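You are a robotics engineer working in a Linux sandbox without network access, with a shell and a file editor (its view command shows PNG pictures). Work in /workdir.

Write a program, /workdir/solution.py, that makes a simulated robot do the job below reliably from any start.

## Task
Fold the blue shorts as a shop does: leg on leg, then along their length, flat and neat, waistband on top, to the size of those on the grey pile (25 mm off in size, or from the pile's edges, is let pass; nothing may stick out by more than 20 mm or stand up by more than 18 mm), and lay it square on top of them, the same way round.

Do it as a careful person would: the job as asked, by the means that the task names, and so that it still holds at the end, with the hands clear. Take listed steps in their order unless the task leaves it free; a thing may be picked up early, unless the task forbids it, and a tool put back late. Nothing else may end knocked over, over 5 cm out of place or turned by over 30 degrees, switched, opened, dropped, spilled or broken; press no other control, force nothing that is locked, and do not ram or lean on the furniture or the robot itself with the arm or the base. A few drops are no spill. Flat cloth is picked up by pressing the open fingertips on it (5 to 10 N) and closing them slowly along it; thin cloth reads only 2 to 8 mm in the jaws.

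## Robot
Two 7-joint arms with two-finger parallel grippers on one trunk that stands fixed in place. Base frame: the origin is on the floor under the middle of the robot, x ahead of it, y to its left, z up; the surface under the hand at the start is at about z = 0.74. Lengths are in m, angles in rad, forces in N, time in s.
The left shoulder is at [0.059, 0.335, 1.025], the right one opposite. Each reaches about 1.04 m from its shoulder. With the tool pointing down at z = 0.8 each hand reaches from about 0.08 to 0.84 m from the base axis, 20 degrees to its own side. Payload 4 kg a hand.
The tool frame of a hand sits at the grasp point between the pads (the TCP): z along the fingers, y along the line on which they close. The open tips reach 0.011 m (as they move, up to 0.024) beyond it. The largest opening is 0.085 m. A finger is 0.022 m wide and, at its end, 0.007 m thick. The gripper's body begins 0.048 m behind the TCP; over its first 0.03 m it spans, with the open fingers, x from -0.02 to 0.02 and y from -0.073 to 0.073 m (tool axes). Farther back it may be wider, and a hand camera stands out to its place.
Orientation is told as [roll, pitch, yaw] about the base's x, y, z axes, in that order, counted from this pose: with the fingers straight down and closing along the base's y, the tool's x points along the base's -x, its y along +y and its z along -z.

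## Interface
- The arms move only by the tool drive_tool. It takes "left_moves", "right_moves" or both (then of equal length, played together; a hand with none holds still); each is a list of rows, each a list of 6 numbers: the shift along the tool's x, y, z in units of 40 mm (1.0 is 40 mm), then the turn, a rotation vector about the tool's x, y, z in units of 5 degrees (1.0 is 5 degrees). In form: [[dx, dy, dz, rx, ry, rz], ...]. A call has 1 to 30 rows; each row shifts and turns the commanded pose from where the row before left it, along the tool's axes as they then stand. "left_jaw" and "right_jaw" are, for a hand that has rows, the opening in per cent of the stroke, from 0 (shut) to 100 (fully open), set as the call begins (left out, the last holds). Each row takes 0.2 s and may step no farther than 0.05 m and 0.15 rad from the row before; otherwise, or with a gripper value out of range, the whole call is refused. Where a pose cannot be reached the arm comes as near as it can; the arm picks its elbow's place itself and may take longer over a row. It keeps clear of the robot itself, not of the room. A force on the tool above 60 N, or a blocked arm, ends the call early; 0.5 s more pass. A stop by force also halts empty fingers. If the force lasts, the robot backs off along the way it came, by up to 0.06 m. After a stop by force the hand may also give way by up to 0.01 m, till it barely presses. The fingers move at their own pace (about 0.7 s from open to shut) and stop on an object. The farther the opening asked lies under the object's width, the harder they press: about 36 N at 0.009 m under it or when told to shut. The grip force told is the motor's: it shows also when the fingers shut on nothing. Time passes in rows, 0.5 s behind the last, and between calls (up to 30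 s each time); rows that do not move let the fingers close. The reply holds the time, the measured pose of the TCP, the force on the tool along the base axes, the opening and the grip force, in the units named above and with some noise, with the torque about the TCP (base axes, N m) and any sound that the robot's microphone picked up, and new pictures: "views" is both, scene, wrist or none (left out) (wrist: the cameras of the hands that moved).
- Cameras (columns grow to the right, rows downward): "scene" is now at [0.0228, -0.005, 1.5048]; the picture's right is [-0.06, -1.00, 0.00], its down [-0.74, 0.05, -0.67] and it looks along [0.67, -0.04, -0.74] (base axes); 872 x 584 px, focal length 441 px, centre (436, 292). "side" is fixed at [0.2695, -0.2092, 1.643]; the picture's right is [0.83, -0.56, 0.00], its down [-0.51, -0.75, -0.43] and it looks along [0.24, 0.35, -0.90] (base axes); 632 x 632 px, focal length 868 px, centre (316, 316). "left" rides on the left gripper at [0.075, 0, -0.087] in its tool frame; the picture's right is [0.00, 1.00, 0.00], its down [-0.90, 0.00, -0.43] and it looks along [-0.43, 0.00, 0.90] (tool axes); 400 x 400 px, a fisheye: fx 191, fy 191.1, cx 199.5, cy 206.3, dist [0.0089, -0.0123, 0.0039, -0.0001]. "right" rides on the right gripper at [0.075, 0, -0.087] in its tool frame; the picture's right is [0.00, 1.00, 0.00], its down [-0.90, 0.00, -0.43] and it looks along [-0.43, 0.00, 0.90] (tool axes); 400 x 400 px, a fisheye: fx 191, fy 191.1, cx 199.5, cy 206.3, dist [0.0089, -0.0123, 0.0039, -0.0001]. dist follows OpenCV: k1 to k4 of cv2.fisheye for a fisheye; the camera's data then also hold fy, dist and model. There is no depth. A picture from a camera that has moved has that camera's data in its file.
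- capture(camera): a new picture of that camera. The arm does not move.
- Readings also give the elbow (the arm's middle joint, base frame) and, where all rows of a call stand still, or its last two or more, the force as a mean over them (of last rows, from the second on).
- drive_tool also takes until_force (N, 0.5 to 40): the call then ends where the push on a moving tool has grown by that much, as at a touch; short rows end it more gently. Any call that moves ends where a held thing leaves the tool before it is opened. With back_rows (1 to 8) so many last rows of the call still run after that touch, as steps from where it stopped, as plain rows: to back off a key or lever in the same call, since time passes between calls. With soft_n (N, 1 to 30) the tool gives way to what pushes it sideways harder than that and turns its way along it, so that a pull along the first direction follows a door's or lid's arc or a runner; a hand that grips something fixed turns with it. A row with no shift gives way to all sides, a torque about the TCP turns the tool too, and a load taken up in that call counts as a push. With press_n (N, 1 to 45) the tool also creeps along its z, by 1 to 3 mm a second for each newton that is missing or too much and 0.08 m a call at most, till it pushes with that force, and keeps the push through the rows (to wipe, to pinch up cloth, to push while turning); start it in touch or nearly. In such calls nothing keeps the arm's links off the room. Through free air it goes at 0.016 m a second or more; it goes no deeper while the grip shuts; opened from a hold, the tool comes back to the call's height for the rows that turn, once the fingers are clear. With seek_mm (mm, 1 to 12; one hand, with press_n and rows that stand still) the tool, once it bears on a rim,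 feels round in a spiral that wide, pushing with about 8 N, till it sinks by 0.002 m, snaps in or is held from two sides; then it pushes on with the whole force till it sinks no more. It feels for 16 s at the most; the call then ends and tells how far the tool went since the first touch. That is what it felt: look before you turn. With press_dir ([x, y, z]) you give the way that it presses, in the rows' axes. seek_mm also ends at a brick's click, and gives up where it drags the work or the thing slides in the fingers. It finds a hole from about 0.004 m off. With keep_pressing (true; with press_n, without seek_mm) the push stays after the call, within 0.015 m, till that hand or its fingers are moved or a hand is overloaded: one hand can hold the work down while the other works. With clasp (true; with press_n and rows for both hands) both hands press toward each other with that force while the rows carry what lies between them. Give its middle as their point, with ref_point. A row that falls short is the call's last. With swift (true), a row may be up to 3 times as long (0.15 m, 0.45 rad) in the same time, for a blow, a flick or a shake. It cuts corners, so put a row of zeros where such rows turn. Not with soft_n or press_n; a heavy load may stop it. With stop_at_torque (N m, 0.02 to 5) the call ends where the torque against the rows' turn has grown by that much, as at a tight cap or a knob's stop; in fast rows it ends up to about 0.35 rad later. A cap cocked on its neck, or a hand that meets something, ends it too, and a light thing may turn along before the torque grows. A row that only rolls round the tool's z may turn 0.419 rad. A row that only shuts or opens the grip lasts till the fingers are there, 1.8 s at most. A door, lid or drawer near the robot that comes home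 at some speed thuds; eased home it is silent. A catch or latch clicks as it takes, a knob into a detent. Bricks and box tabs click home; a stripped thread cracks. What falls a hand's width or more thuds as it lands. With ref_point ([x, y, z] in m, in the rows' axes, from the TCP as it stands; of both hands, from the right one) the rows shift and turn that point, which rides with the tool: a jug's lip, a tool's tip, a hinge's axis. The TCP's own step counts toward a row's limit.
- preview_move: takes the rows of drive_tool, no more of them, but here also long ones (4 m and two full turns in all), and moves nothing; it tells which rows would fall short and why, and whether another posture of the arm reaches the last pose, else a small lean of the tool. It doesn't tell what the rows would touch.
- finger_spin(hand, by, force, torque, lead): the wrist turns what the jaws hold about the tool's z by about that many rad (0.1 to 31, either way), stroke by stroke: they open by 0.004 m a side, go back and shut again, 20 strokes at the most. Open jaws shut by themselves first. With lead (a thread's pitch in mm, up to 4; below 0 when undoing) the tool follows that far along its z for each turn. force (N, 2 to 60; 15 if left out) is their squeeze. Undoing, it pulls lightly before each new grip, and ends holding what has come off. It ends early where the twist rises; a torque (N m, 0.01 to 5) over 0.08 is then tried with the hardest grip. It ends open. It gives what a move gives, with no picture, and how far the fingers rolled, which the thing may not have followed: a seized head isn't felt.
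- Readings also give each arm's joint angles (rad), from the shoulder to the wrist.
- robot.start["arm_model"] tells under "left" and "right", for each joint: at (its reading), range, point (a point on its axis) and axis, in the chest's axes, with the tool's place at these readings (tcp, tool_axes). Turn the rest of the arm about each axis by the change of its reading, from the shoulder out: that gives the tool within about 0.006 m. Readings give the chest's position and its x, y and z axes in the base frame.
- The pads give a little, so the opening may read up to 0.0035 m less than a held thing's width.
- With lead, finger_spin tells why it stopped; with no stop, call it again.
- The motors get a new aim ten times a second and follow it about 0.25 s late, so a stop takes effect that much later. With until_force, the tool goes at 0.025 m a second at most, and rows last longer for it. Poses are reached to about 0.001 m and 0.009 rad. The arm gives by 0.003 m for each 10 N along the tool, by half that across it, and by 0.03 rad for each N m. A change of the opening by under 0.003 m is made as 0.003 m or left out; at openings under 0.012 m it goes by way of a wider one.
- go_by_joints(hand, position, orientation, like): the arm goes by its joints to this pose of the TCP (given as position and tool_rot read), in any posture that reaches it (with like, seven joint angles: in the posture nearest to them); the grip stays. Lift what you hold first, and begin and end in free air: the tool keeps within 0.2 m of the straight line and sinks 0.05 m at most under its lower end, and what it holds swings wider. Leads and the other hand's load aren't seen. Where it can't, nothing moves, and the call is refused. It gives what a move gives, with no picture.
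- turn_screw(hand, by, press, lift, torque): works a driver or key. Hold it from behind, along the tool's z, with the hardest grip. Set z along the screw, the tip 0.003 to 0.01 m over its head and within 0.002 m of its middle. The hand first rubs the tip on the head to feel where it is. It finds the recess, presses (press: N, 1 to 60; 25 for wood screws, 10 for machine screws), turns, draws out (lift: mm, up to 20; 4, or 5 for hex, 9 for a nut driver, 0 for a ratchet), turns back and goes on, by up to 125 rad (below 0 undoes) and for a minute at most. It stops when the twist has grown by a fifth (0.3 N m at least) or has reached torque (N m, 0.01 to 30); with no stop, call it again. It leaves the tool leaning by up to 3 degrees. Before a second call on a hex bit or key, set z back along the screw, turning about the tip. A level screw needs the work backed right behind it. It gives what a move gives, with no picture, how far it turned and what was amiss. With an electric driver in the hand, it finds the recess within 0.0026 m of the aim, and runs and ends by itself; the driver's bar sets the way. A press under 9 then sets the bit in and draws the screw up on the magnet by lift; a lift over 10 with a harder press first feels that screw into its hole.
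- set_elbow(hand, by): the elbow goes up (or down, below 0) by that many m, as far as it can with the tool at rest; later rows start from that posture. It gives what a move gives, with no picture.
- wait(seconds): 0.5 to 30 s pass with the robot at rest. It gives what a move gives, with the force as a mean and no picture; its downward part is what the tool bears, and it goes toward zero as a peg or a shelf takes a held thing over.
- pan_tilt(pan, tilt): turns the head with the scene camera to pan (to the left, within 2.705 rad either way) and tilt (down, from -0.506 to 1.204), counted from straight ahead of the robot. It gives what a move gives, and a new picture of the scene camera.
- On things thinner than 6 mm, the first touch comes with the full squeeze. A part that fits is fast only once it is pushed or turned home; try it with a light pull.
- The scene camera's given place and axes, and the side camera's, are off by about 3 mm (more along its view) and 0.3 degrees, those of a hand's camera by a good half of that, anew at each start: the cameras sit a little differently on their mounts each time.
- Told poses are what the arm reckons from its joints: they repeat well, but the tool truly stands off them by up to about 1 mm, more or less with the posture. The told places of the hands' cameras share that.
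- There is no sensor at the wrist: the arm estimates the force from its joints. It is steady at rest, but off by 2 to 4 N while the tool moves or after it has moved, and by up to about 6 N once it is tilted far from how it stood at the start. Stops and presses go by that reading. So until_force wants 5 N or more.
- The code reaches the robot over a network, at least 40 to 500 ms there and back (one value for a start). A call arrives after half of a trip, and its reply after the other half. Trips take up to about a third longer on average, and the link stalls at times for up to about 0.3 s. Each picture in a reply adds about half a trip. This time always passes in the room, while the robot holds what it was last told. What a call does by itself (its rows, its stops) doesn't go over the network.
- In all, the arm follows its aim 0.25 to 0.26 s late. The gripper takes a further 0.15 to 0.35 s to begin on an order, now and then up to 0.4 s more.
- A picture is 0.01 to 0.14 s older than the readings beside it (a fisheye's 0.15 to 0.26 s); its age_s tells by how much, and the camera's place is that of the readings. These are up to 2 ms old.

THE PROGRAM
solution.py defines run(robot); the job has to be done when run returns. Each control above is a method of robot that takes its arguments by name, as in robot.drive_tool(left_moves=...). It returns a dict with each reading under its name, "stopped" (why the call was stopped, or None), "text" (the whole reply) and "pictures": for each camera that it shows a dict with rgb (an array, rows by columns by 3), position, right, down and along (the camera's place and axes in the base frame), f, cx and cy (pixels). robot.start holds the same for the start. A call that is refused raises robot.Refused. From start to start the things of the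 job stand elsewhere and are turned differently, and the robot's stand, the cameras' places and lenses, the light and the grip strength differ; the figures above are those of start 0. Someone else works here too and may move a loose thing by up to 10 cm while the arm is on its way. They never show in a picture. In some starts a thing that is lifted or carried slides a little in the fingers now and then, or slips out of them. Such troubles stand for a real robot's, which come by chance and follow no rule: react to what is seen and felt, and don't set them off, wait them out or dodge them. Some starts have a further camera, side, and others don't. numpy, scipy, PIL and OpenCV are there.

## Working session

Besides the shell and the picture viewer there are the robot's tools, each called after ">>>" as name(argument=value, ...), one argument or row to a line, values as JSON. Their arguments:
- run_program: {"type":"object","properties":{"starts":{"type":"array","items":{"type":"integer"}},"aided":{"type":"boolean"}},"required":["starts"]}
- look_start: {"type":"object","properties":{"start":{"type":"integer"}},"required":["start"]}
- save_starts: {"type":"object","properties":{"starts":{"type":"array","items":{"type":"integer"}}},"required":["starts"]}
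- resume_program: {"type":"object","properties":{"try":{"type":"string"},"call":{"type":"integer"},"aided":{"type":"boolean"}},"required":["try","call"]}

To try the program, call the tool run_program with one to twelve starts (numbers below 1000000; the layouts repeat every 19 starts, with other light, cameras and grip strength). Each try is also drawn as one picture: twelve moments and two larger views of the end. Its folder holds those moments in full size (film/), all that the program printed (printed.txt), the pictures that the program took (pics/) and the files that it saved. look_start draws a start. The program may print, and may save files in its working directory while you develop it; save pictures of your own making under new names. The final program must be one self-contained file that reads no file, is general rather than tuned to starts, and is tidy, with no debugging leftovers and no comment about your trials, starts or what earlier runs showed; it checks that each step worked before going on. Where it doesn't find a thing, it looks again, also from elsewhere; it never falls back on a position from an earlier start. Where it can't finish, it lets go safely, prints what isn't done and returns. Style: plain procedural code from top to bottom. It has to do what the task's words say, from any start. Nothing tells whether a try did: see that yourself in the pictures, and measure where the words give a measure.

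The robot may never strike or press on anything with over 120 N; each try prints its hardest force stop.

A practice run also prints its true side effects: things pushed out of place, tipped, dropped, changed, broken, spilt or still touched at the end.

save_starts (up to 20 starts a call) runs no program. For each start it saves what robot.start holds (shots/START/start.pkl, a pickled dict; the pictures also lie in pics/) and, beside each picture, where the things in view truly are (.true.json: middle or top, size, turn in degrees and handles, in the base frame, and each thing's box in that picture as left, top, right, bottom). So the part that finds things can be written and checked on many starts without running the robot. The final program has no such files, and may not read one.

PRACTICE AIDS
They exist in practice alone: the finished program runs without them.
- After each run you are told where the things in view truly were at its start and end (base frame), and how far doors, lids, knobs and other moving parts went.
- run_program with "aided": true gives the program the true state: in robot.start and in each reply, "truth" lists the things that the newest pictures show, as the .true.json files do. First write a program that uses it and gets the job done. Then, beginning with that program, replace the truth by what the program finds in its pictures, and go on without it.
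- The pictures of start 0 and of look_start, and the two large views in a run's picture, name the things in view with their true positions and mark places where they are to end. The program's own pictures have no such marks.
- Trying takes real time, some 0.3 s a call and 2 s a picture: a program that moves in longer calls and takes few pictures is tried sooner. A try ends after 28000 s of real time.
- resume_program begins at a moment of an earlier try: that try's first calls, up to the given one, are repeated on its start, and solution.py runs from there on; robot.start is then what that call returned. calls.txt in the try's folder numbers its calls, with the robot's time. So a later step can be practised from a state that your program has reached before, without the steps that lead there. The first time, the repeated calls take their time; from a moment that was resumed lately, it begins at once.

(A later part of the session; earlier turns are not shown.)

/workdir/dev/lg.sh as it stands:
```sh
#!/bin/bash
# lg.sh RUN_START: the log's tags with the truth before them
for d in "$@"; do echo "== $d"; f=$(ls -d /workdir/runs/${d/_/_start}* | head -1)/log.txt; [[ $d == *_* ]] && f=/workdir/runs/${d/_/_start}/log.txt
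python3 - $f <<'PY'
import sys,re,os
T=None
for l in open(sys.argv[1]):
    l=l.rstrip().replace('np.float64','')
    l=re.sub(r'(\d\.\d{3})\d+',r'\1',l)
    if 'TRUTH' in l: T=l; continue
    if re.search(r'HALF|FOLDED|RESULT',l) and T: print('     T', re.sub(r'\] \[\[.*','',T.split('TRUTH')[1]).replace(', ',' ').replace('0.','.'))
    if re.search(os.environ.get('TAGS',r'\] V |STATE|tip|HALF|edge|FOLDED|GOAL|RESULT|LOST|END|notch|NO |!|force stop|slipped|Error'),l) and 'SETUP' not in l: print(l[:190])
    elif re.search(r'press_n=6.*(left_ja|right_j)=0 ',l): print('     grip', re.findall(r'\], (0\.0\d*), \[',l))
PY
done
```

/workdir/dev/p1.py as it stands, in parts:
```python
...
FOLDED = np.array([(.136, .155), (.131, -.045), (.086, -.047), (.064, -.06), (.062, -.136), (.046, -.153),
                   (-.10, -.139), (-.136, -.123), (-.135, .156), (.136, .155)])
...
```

View /workdir/runs/026_start12/film.png

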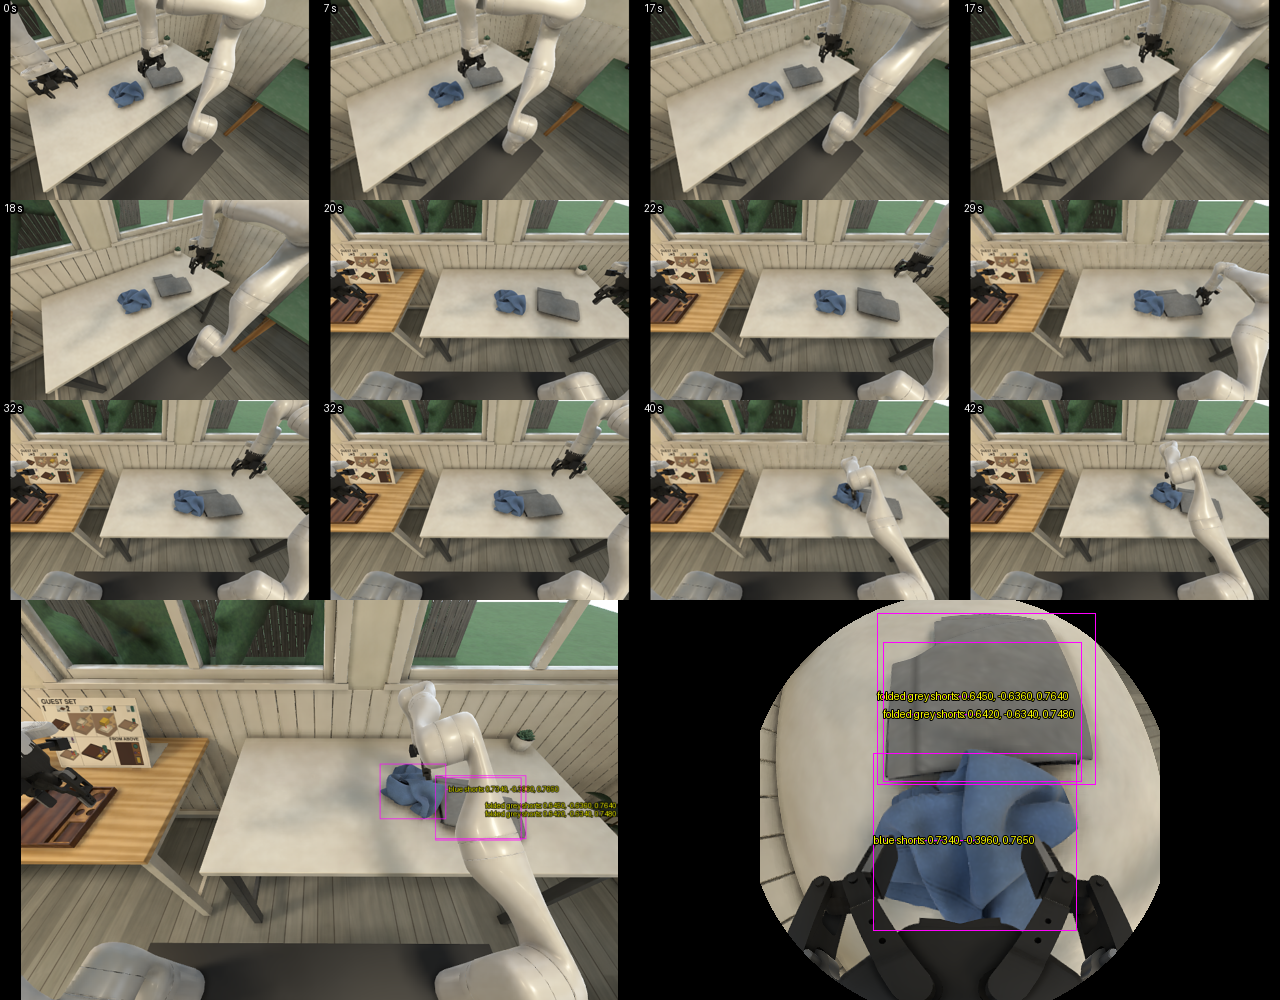

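```bash
cd /workdir; for d in runs/024_start*; do s=${d##*start}; grep -h SETUP $d/log.txt | cut -c1-110 | sed "s/^/$s /"; TAGS='STATE|leg |HALF|LOST|RESULT|FOLDED' dev/lg.sh 024_$s | grep -v "^==" | grep -v grip | sed 's/|[ 0-9]*\]/]/' | cut -c1-120; done
```

```text
19 [4| 18.5|  25] SETUP {'limit': 265, 'brush': 0, 'lp': (0.04, 0.012, 0.31), 'X': 0.525, 'force': 0} {'turn': np
[5| 18.5] STATE 0 0 0.048 [0.636, -0.064, 2.382] 0.403 0.449
[40|101.2] LOST stopped in row 12 (left hand): the held thing left the tool; the commanded pose is now the measured one
[44|107.7] STATE 0 0 0.078 [0.479, -0.124, 0.686] 0.511 0.517
[73|177.8] STATE 2 0 0.168 [0.723, 0.177, 3.37] 0.966 0.42
[85|206.0] STATE 2 0 0.131 [0.359, 0.051, -0.047] 0.462 0.522
[97|235.1] STATE 1 0 0.139 [0.669, 0.17, 3.413] 0.891 0.419
[110|265.4] STATE 0 0 0.124 [0.351, 0.043, 0.0] 0.457 0.532
22 [4| 18.4|  26] SETUP {'limit': 265, 'brush': 0, 'lp': (0.032, 0.005, 0.325), 'X': 0.525, 'force': 0} {'turn': 
[5| 18.4] STATE 0 0 0.05 [0.398, -0.283, -0.335] 0.402 0.38
[34| 82.3] STATE 2 0 0.128 [0.573, 0.209, 3.79] 0.59 0.306
[46|108.3] STATE 1 0 0.086 [0.657, 0.081, 3.275] 0.542 0.534
[59|134.8] STATE 0 0 0.118 [0.575, 0.172, 3.587] 0.677 0.525
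[79|185.9] STATE 2 0 0.183 [0.775, 0.019, 3.074] 0.999 0.313
[90|208.5] STATE 0 1 0.22 [0.395, 0.013, -0.008] 0.997 0.343
[90|208.5] leg 1 [0.437, 0.282] [0.462, 0.07] 0.465 0.318
[101|232.8] STATE 0 2 0.212 [0.401, 0.013, 0.0] 0.997 0.325
[101|232.8] leg 1 [0.456, 0.295] [0.463, 0.071] 0.357 0.342
[101|232.8] leg -1 [0.458, 0.247] [0.474, 0.07] 0.306 0.282
[113|259.2] STATE 0 3 0.218 [0.394, 0.013, 0.01] 0.997 0.387
[113|259.2] leg 1 [0.467, 0.292] [0.468, 0.069] 0.338 0.328
[113|259.2] leg -1 [0.466, 0.242] [0.47, 0.064] 0.304 0.298
23 [4| 20.1|  24] SETUP {'limit': 265, 'brush': 1, 'lp': (0.04, 0.006, 0.32), 'X': 0.525, 'force': 0} {'turn': np
[5| 20.1] STATE 0 0 0.048 [0.325, -0.088, 0.766] 0.414 0.41
[34| 97.2] STATE 2 0 0.144 [0.715, 0.178, 3.327] 0.498 0.521
[46|128.0] STATE 1 0 0.17 [0.764, 0.123, 3.222] 0.984 0.347
[57|157.4] STATE 0 1 0.225 [0.388, 0.084, -0.002] 0.997 0.372
[57|157.4] leg 1 [0.477, 0.287] [0.468, 0.042] 0.292 0.29
[57|157.4] leg -1 [0.472, 0.299] [0.458, 0.05] 0.297 0.302
[58|157.4] leg 1 [0.477, 0.287] [0.468, 0.042] 0.292 0.287
[58|157.4] leg -1 [0.471, 0.299] [0.458, 0.05] 0.296 0.302
[59|164.0] LOST fold_legs Lost('out of reach')
[63|173.1] leg 1 [0.477, 0.287] [0.467, 0.041] 0.292 0.288
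[63|173.1] leg -1 [0.472, 0.299] [0.458, 0.05] 0.297 0.304
     T  .772 .49 [[.839 -.238 .748] [.837 -.202 .751] [.403 -.076 .748] [.392 -.105 .763]] [.41 .055 .766
[72|199.5] HALF [0.393, 0.069, -0.031] 0.879 0.116 [[-0.006, -0.298], [0.465, 0.004]]
[72|199.5] leg -1 [0.454, 0.3] [0.451, 0.017] 0.302 0.317
     T  .779 .3 [[.835 -.236 .748] [.834 -.2 .749] [.924 -.095 .755] [.947 -.127 .758]] [.941 .029 .746
[85|235.0] FOLDED [0.814, -0.087, -0.077] 0.825 0.07 [0.278, 0.298] [0.415, -0.481, -0.007]
     T  .807 .3 [[.48 -.608 .785] [.473 -.575 .779] [.512 -.478 .789] [.54 -.497 .788]] [.513 -.344 .78
[100|274.0] RESULT [-0.001, 0.002] 0.098 0.848 0.068 [[-0.006, 0.015], [-0.011, -0.003]]
25 [4| 19.0|  22] SETUP {'limit': 265, 'brush': 1, 'lp': (0.032, 0.005, 0.325), 'X': 0.525, 'force': 0} {'turn': 
[5| 19.0] STATE 0 0 0.048 [0.276, -0.212, -0.615] 0.398 0.375
[44|106.9] STATE 2 0 0.139 [0.696, 0.005, 2.944] 0.501 0.505
[56|135.9] STATE 1 0 0.162 [0.742, 0.056, 3.11] 0.994 0.296
[60|143.8] LOST the fingers shut on nothing
[64|150.8] STATE 0 1 0.161 [0.746, 0.056, 3.123] 0.995 0.365
[75|177.1] STATE 0 2 0.221 [0.393, 0.076, -0.055] 0.998 0.354
[75|177.1] leg 1 [0.466, 0.282] [0.466, 0.063] 0.305 0.294
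[75|177.1] leg -1 [0.454, 0.295] [0.472, 0.05] 0.354 0.329
[76|177.1] leg 1 [0.465, 0.282] [0.466, 0.064] 0.305 0.291
[76|177.1] leg -1 [0.455, 0.294] [0.472, 0.051] 0.353 0.326
[80|186.3] LOST fold_legs Lost('the fingers shut on nothing')
[84|194.0] leg 1 [0.458, 0.267] [0.466, 0.062] 0.346 0.287
[84|194.0] leg -1 [0.454, 0.297] [0.471, 0.051] 0.352 0.329
[88|203.3] LOST fold_legs Lost('the fingers shut on nothing')
[92|211.1] leg 1 [0.466, 0.266] [0.467, 0.061] 0.368 0.274
[92|211.1] leg -1 [0.453, 0.298] [0.47, 0.051] 0.351 0.325
[96|220.5] LOST fold_legs Lost('the fingers shut on nothing')
[100|229.1] STATE 0 0 0.221 [0.393, 0.079, -0.052] 0.994 0.35
[100|229.1] leg 1 [0.463, 0.264] [0.467, 0.062] 0.401 0.284
[104|238.2] LOST the fingers shut on nothing
[109|249.1] STATE 0 1 0.221 [0.391, 0.078, -0.054] 0.993 0.399
[109|249.1] leg 1 [0.463, 0.264] [0.464, 0.06] 0.396 0.284
[113|258.0] LOST the fingers shut on nothing
[117|265.4] STATE 0 2 0.221 [0.389, 0.081, -0.058] 0.987 0.451
[117|265.4] leg 1 [0.465, 0.262] [0.464, 0.06] 0.403 0.283
[121|274.4] LOST the fingers shut on nothing
26 [4| 18.3|  22] SETUP {'limit': 265, 'brush': 0, 'lp': (0.032, 0.005, 0.325), 'X': 0.525, 'force': 0} {'turn': 
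[5| 18.3] STATE 0 0 0.048 [0.657, -0.056, 2.495] 0.4 0.45
[34| 83.0] STATE 2 0 0.156 [0.757, 0.172, 3.362] 0.723 0.357
[47|113.0] STATE 2 0 0.137 [0.682, 0.18, 3.316] 0.477 0.515
[59|138.8] STATE 1 0 0.166 [0.772, 0.105, 3.145] 0.999 0.323
[70|161.6] STATE 0 1 0.209 [0.404, 0.098, 0.04] 0.998 0.323
[70|161.6] leg 1 [0.467, 0.218] [0.465, 0.052] 0.307 0.314
[81|187.3] STATE 0 2 0.199 [0.407, 0.093, 0.0] 0.803 0.334
[94|217.3] STATE 2 0 0.129 [0.377, -0.05, -0.157] 0.511 0.547
[106|244.2] STATE 1 0 0.151 [0.723, 0.116, 3.156] 0.881 0.329
27 [4| 20.0|  29] SETUP {'limit': 265, 'brush': 1, 'lp': (0.04, 0.012, 0.31), 'X': 0.525, 'force': 0} {'turn': np
[5| 20.0] STATE 0 0 0.049 [0.676, 0.122, 2.212] 0.406 0.432
[35| 95.1] STATE 2 0 0.183 [0.818, 0.165, 3.194] 0.98 0.335
[46|120.1] STATE 0 1 0.225 [0.407, 0.138, -0.003] 0.989 0.372
[46|120.1] leg 1 [0.474, 0.306] [0.474, 0.063] 0.287 0.299
[46|120.1] leg -1 [0.454, 0.28] [0.471, 0.052] 0.383 0.278
[58|149.7] STATE 0 2 0.224 [0.401, 0.138, -0.048] 0.996 0.387
[58|149.7] leg 1 [0.456, 0.314] [0.474, 0.066] 0.265 0.309
[58|149.7] leg -1 [0.471, 0.275] [0.475, 0.049] 0.321 0.284
[59|149.7] leg 1 [0.455, 0.315] [0.474, 0.066] 0.265 0.31
[59|149.7] leg -1 [0.471, 0.275] [0.475, 0.049] 0.321 0.282
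     T  .776 .48 [[.824 -.201 .755] [.823 -.145 .741] [.381 -.048 .745] [.385 -.036 .771]] [.389 .125 .746
[68|173.1] HALF [0.398, 0.131, -0.039] 0.961 0.115 [[-0.008, -0.306], [0.471, 0.003]]
[68|173.1] leg -1 [0.445, 0.309] [0.47, 0.04] 0.301 0.32
     T  .774 .3 [[.825 -.201 .755] [.823 -.145 .741] [.909 -.077 .772] [.92 -.068 .754]] [.913 .084 .764
[82|206.3] FOLDED [0.796, -0.043, -0.101] 0.889 0.068 [0.268, 0.297] [0.571, -0.401, -0.199]
     T  .807 .3 [[.61 -.57 .786] [.623 -.525 .773] [.682 -.457 .799] [.696 -.447 .784]] [.712 -.296 .797
[97|239.8] RESULT [0.016, -0.001] 0.009 0.867 0.069 [[0.013, 0.002], [0.006, -0.003]]
28 [4| 18.8|  28] SETUP {'limit': 265, 'brush': 0, 'lp': (0.04, 0.006, 0.32), 'X': 0.525, 'force': 0} {'turn': np
[5| 18.8] STATE 0 0 0.049 [0.541, 0.034, 0.55] 0.366 0.401
[35| 90.0] STATE 2 0 0.137 [0.722, 0.282, 2.898] 0.501 0.509
[48|117.9] STATE 1 0 0.169 [0.769, 0.325, 3.086] 0.998 0.299
[59|140.8] STATE 0 1 0.217 [0.403, 0.341, 0.051] 0.991 0.343
[59|140.8] leg 1 [0.462, 0.306] [0.46, 0.06] 0.255 0.318
[59|140.8] leg -1 [0.409, 0.276] [0.46, 0.031] 0.335 0.289
[60|140.8] leg 1 [0.462, 0.307] [0.46, 0.059] 0.249 0.317
[60|140.8] leg -1 [0.409, 0.277] [0.46, 0.031] 0.331 0.29
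     T  .767 .5 [[.866 .036 .755] [.761 .101 .741] [.407 .15 .749] [.397 .148 .758]] [.399 .327 .749
[69|164.9] HALF [0.402, 0.331, 0.032] 0.842 0.118 [[-0.002, -0.301], [0.469, 0.006]]
[69|164.9] leg -1 [0.459, 0.302] [0.461, 0.014] 0.228 0.324
     T  .774 .31 [[.862 .031 .75] [.759 .099 .741] [.935 .176 .764] [.959 .178 .761]] [.928 .35 .766
[84|208.9] FOLDED [0.83, 0.2, 0.013] 0.814 0.072 [0.276, 0.316] [0.591, -0.182, 0.167]
     T  .808 .31 [[.682 -.331 .776] [.693 -.28 .779] [.709 -.195 .799] [.729 -.185 .792]] [.683 -.021 .8
[99|243.7] RESULT [0.009, -0.001] 0.006 0.917 0.072 [[0.01, 0.0], [0.006, -0.001]]
29 [4| 20.2|  23] SETUP {'limit': 265, 'brush': 1, 'lp': (0.04, 0.012, 0.31), 'X': 0.525, 'force': 0} {'turn': np
[5| 20.2] STATE 0 0 0.05 [0.563, -0.265, -0.372] 0.397 0.364
[34| 93.0] STATE 2 0 0.074 [0.679, 0.139, 3.439] 0.635 0.512
[64|167.6] STATE 2 0 0.163 [0.869, 0.249, 3.439] 0.917 0.29
[75|200.1] STATE 0 1 0.205 [0.482, 0.122, -0.157] 0.935 0.346
[87|229.9] STATE 2 0 0.143 [0.83, 0.096, 3.105] 0.545 0.511
[100|266.3] STATE 1 0 0.158 [0.875, 0.133, 3.137] 0.997 0.345
30 [4| 18.9|  28] SETUP {'limit': 265, 'brush': 1, 'lp': (0.04, 0.006, 0.32), 'X': 0.525, 'force': 0} {'turn': np
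[5| 18.9] STATE 0 0 0.051 [0.429, -0.225, -0.342] 0.408 0.372
[54|129.8] STATE 2 0 0.147 [0.71, 0.215, 3.379] 0.499 0.526
[66|156.6] STATE 1 0 0.166 [0.779, 0.098, 3.101] 0.984 0.277
[77|180.7] STATE 0 1 0.231 [0.396, 0.095, -0.015] 0.989 0.355
[77|180.7] leg 1 [0.478, 0.29] [0.476, 0.048] 0.364 0.351
[77|180.7] leg -1 [0.468, 0.306] [0.47, 0.058] 0.328 0.323
[78|180.7] leg 1 [0.478, 0.29] [0.477, 0.049] 0.365 0.351
[78|180.7] leg -1 [0.468, 0.306] [0.47, 0.058] 0.328 0.323
     T  .772 .49 [[.846 -.23 .741] [.835 -.226 .755] [.407 -.084 .767] [.397 -.099 .744]] [.395 .072 .759
[87|201.5] HALF [0.404, 0.079, -0.018] 0.959 0.119 [[-0.01, -0.303], [0.469, 0.003]]
[87|201.5] leg -1 [0.459, 0.3] [0.464, 0.041] 0.328 0.357
     T  .779 .3 [[.844 -.23 .741] [.833 -.228 .755] [.949 -.104 .754] [.91 -.111 .779]] [.936 .06 .766
[100|229.1] FOLDED [0.81, -0.084, -0.024] 0.831 0.069 [0.271, 0.3] [0.651, -0.607, -0.162]
     T  .823 .26 [[.67 -.643 .773] [.624 -.671 .775] [.78 -.629 .777] [.754 -.644 .818]] [.792 -.474 .799
[129|301.1] RESULT [-0.003, 0.005] -0.023 0.639 0.061 [[-0.004, 0.054], [-0.005, 0.005]]
32 [4| 18.9|  22] SETUP {'limit': 265, 'brush': 1, 'lp': (0.032, 0.005, 0.325), 'X': 0.525, 'force': 0} {'turn': 
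[5| 18.9] STATE 0 0 0.049 [0.562, 0.141, 0.602] 0.373 0.401
[34| 87.6] STATE 2 0 0.179 [0.815, 0.369, 3.104] 0.865 0.503
[46|116.4] STATE 2 0 0.137 [0.558, 0.561, 3.749] 0.451 0.521
[58|147.2] STATE 1 0 0.152 [0.751, 0.407, 3.218] 0.777 0.363
[70|174.0] STATE 2 0 0.125 [0.367, 0.446, 0.124] 0.452 0.546
[84|208.7] STATE 1 0 0.09 [0.377, 0.532, 0.247] 0.46 0.57
[97|237.3] STATE 0 0 0.107 [0.322, 0.566, 0.171] 0.475 0.47
35 [4| 20.5|  24] SETUP {'limit': 265, 'brush': 0, 'lp': (0.04, 0.012, 0.31), 'X': 0.525, 'force': 0} {'turn': np
[5| 20.5] STATE 0 0 0.048 [0.464, -0.179, 0.863] 0.42 0.37
[44|124.4] STATE 2 0 0.17 [0.791, 0.113, 3.159] 0.993 0.343
[55|156.1] STATE 0 1 0.224 [0.388, 0.089, 0.053] 0.993 0.394
[55|156.1] leg 1 [0.479, 0.292] [0.47, 0.057] 0.272 0.333
[55|156.1] leg -1 [0.474, 0.292] [0.466, 0.053] 0.257 0.332
[56|156.1] leg 1 [0.479, 0.292] [0.47, 0.058] 0.272 0.331
[56|156.1] leg -1 [0.474, 0.291] [0.466, 0.053] 0.258 0.331
     T  .772 .48 [[.874 -.182 .741] [.868 -.202 .749] [.41 -.086 .761] [.407 -.079 .748]] [.39 .078 .758
[65|180.1] HALF [0.397, 0.081, 0.05] 0.983 0.113 [[-0.005, -0.308], [0.47, 0.001]]
[65|180.1] leg -1 [0.454, 0.31] [0.452, 0.043] 0.275 0.397
     T  .775 .3 [[.872 -.184 .741] [.866 -.2 .752] [.941 -.091 .752] [.915 -.081 .765]] [.944 .075 .764
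[79|236.3] FOLDED [0.816, -0.058, -0.038] 0.907 0.069 [0.272, 0.293] [0.652, -0.54, -0.198]
     T  .817 .28 [[.685 -.609 .773] [.704 -.666 .781] [.775 -.598 .781] [.758 -.589 .807]] [.806 -.435 .795
[107|304.6] RESULT [0.001, -0.006] -0.034 0.687 0.065 [[-0.0, 0.033], [-0.002, -0.003]]
```

```bash
cd /workdir; python3 - <<'EOF'
import re,ast,numpy as np,glob,json
for s in (23,27,28,30,35):
    L=open('runs/024_start%d/log.txt'%s).read().split('\n')
    T=None
    for l in L:
        if 'TRUTH' in l: T=l
        if re.search('HALF|FOLDED|RESULT',l):
            c=np.array(ast.literal_eval(T[T.rindex('[['):]))
            d=np.linalg.norm(np.diff(np.vstack([c,c[:1]])[:,:2],axis=0),axis=1)
            print(s,l[12:130],'| true',d[:2].round(3), c[:,:2].mean(0).round(3))
print(open(glob.glob('shots/8/pics/*scene.true.json')[0]).read()[:2500])
EOF
for s in 23 27 28 30 35; do TAGS='edge' dev/lg.sh 024_$s | grep grip; done
```

```text
23 01] HALF [0.393, 0.069, -0.031] 0.879 0.116 [[-0.006, -0.298], [0.465, 0.004]] | true [0.179 0.478] [ 0.621 -0.065]
23 97] FOLDED [0.814, -0.087, -0.077] 0.825 0.07 [0.278, 0.298] [0.415, -0.481, -0.007] | true [0.282 0.173] [ 0.788 -0.091]
23 886] RESULT [-0.001, 0.002] 0.098 0.848 0.068 [[-0.006, 0.015], [-0.011, -0.003]] | true [0.246 0.276] [ 0.394 -0.482]
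27 81] HALF [0.398, 0.131, -0.039] 0.961 0.115 [[-0.008, -0.306], [0.471, 0.003]] | true [0.175 0.469] [ 0.612 -0.014]
27 17] FOLDED [0.796, -0.043, -0.101] 0.889 0.068 [0.268, 0.297] [0.571, -0.401, -0.199] | true [0.267 0.182] [ 0.77  -0.037]
27 35] RESULT [0.016, -0.001] 0.009 0.867 0.069 [[0.013, 0.002], [0.006, -0.003]] | true [0.265 0.205] [ 0.561 -0.395]
28 42] HALF [0.402, 0.331, 0.032] 0.842 0.118 [[-0.002, -0.301], [0.469, 0.006]] | true [0.179 0.482] [0.63  0.211]
28 97] FOLDED [0.83, 0.2, 0.013] 0.814 0.072 [0.276, 0.316] [0.591, -0.182, 0.167] | true [0.244 0.302] [0.8   0.198]
28 09] RESULT [0.009, -0.001] 0.006 0.917 0.072 [[0.01, 0.0], [0.006, -0.001]] | true [0.242 0.29 ] [ 0.581 -0.181]
30 80] HALF [0.404, 0.079, -0.018] 0.959 0.119 [[-0.01, -0.303], [0.469, 0.003]] | true [0.175 0.474] [ 0.627 -0.057]
30 782] FOLDED [0.81, -0.084, -0.024] 0.831 0.069 [0.271, 0.3] [0.651, -0.607, -0.162] | true [0.283 0.173] [ 0.788 -0.079]
30 248] RESULT [-0.003, 0.005] -0.023 0.639 0.061 [[-0.004, 0.054], [-0.005, 0.005]] | true [0.239 0.284] [ 0.659 -0.554]
35 39] HALF [0.397, 0.081, 0.05] 0.983 0.113 [[-0.005, -0.308], [0.47, 0.001]] | true [0.168 0.491] [ 0.632 -0.037]
35 54] FOLDED [0.816, -0.058, -0.038] 0.907 0.069 [0.272, 0.293] [0.652, -0.54, -0.198] | true [0.278 0.182] [ 0.796 -0.056]
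35 274] RESULT [0.001, -0.006] -0.034 0.687 0.065 [[-0.0, 0.033], [-0.002, -0.003]] | true [0.231 0.22 ] [ 0.647 -0.52 ]
{"time_s": 0.0, "things": [{"name": "blue shorts", "centre": [0.532, 0.148, 0.769], "corners": [[0.502, 0.28, 0.741], [0.395, 0.115, 0.741], [0.539, 0.021, 0.752], [0.674, 0.206, 0.75]], "top_z": 0.829, "own_corners": [[0.48, 0.227, 0.748], [0.437, 0.118, 0.741], [0.597, 0.107, 0.742], [0.531, 0.246, 0.745]], "lies_open": 0.2, "neck": [0.63, 0.208, 0.742], "box": [403, 242, 521, 354]}]}
     grip ['0.007', '0.007']
     grip ['0.009', '0.009']
     grip ['0.010', '0.007']
     grip ['0.01', '0.01']
     grip ['0.010', '0.006']
     grip ['0.010', '0.006']
     grip ['0.007', '0.010']
     grip ['0.008', '0.008']
     grip ['0.006']
     grip ['0.007', '0.006']
     grip ['0.009', '0.009']
     grip ['0.008']
```

```bash
cd /workdir; python3 - <<'EOF'
import re,ast,glob,numpy as np
n=0
for f in sorted(glob.glob('runs/0*/log.txt')):
    L=open(f).read().split('\n')
    P=[ast.literal_eval(m.group(1)) for l in L if '] pile ' in l for m in [re.search(r'(\[[-\d., ]+\])$',l)] if m]
    if len(P)>1 and not '026' in f:
        n+=1
        d=np.linalg.norm(np.array(P)[:,:2]-P[0][:2],axis=1).max()
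        if d>0.008: print(f,'pile moved',round(d,3))
    T=[]
    for l in L:
        if 'press_n' in l: break
        if 'TRUTH' in l:
            try: T.append(ast.literal_eval(l[l.index('[[' ):l.index(']]')+2])[0][:2])
            except Exception: pass
    if len(T)>1:
        d=np.linalg.norm(np.array(T)-T[0],axis=1).max()
        if d>0.01: print(f,'heap moved',round(d,3))
print(n)
EOF
grep -l "been moved" runs/*/log.txt; grep -c "left the tool\|slipped" runs/02[0-4]*/log.txt | grep -v ":0"; grep -h "drawn" runs/024*/log.txt
```

```text
runs/026_start10/log.txt heap moved 0.176
runs/026_start12/log.txt heap moved 0.178
runs/026_start16/log.txt heap moved 0.162
67
runs/013_start10/log.txt
runs/013_start11/log.txt
runs/013_start13/log.txt
runs/013_start9/log.txt
runs/018_start3/log.txt
runs/024_start19/log.txt:2
[79|215.3|1423] drawn 0.0 -0.04
[75|186.7|1175] drawn 0.0 -0.067
[76|176.9|1230] drawn 0.0 0.056
[94|213.8|1667] drawn 0.0 -0.021
[72|195.5|1464] drawn 0.0 -0.001
```

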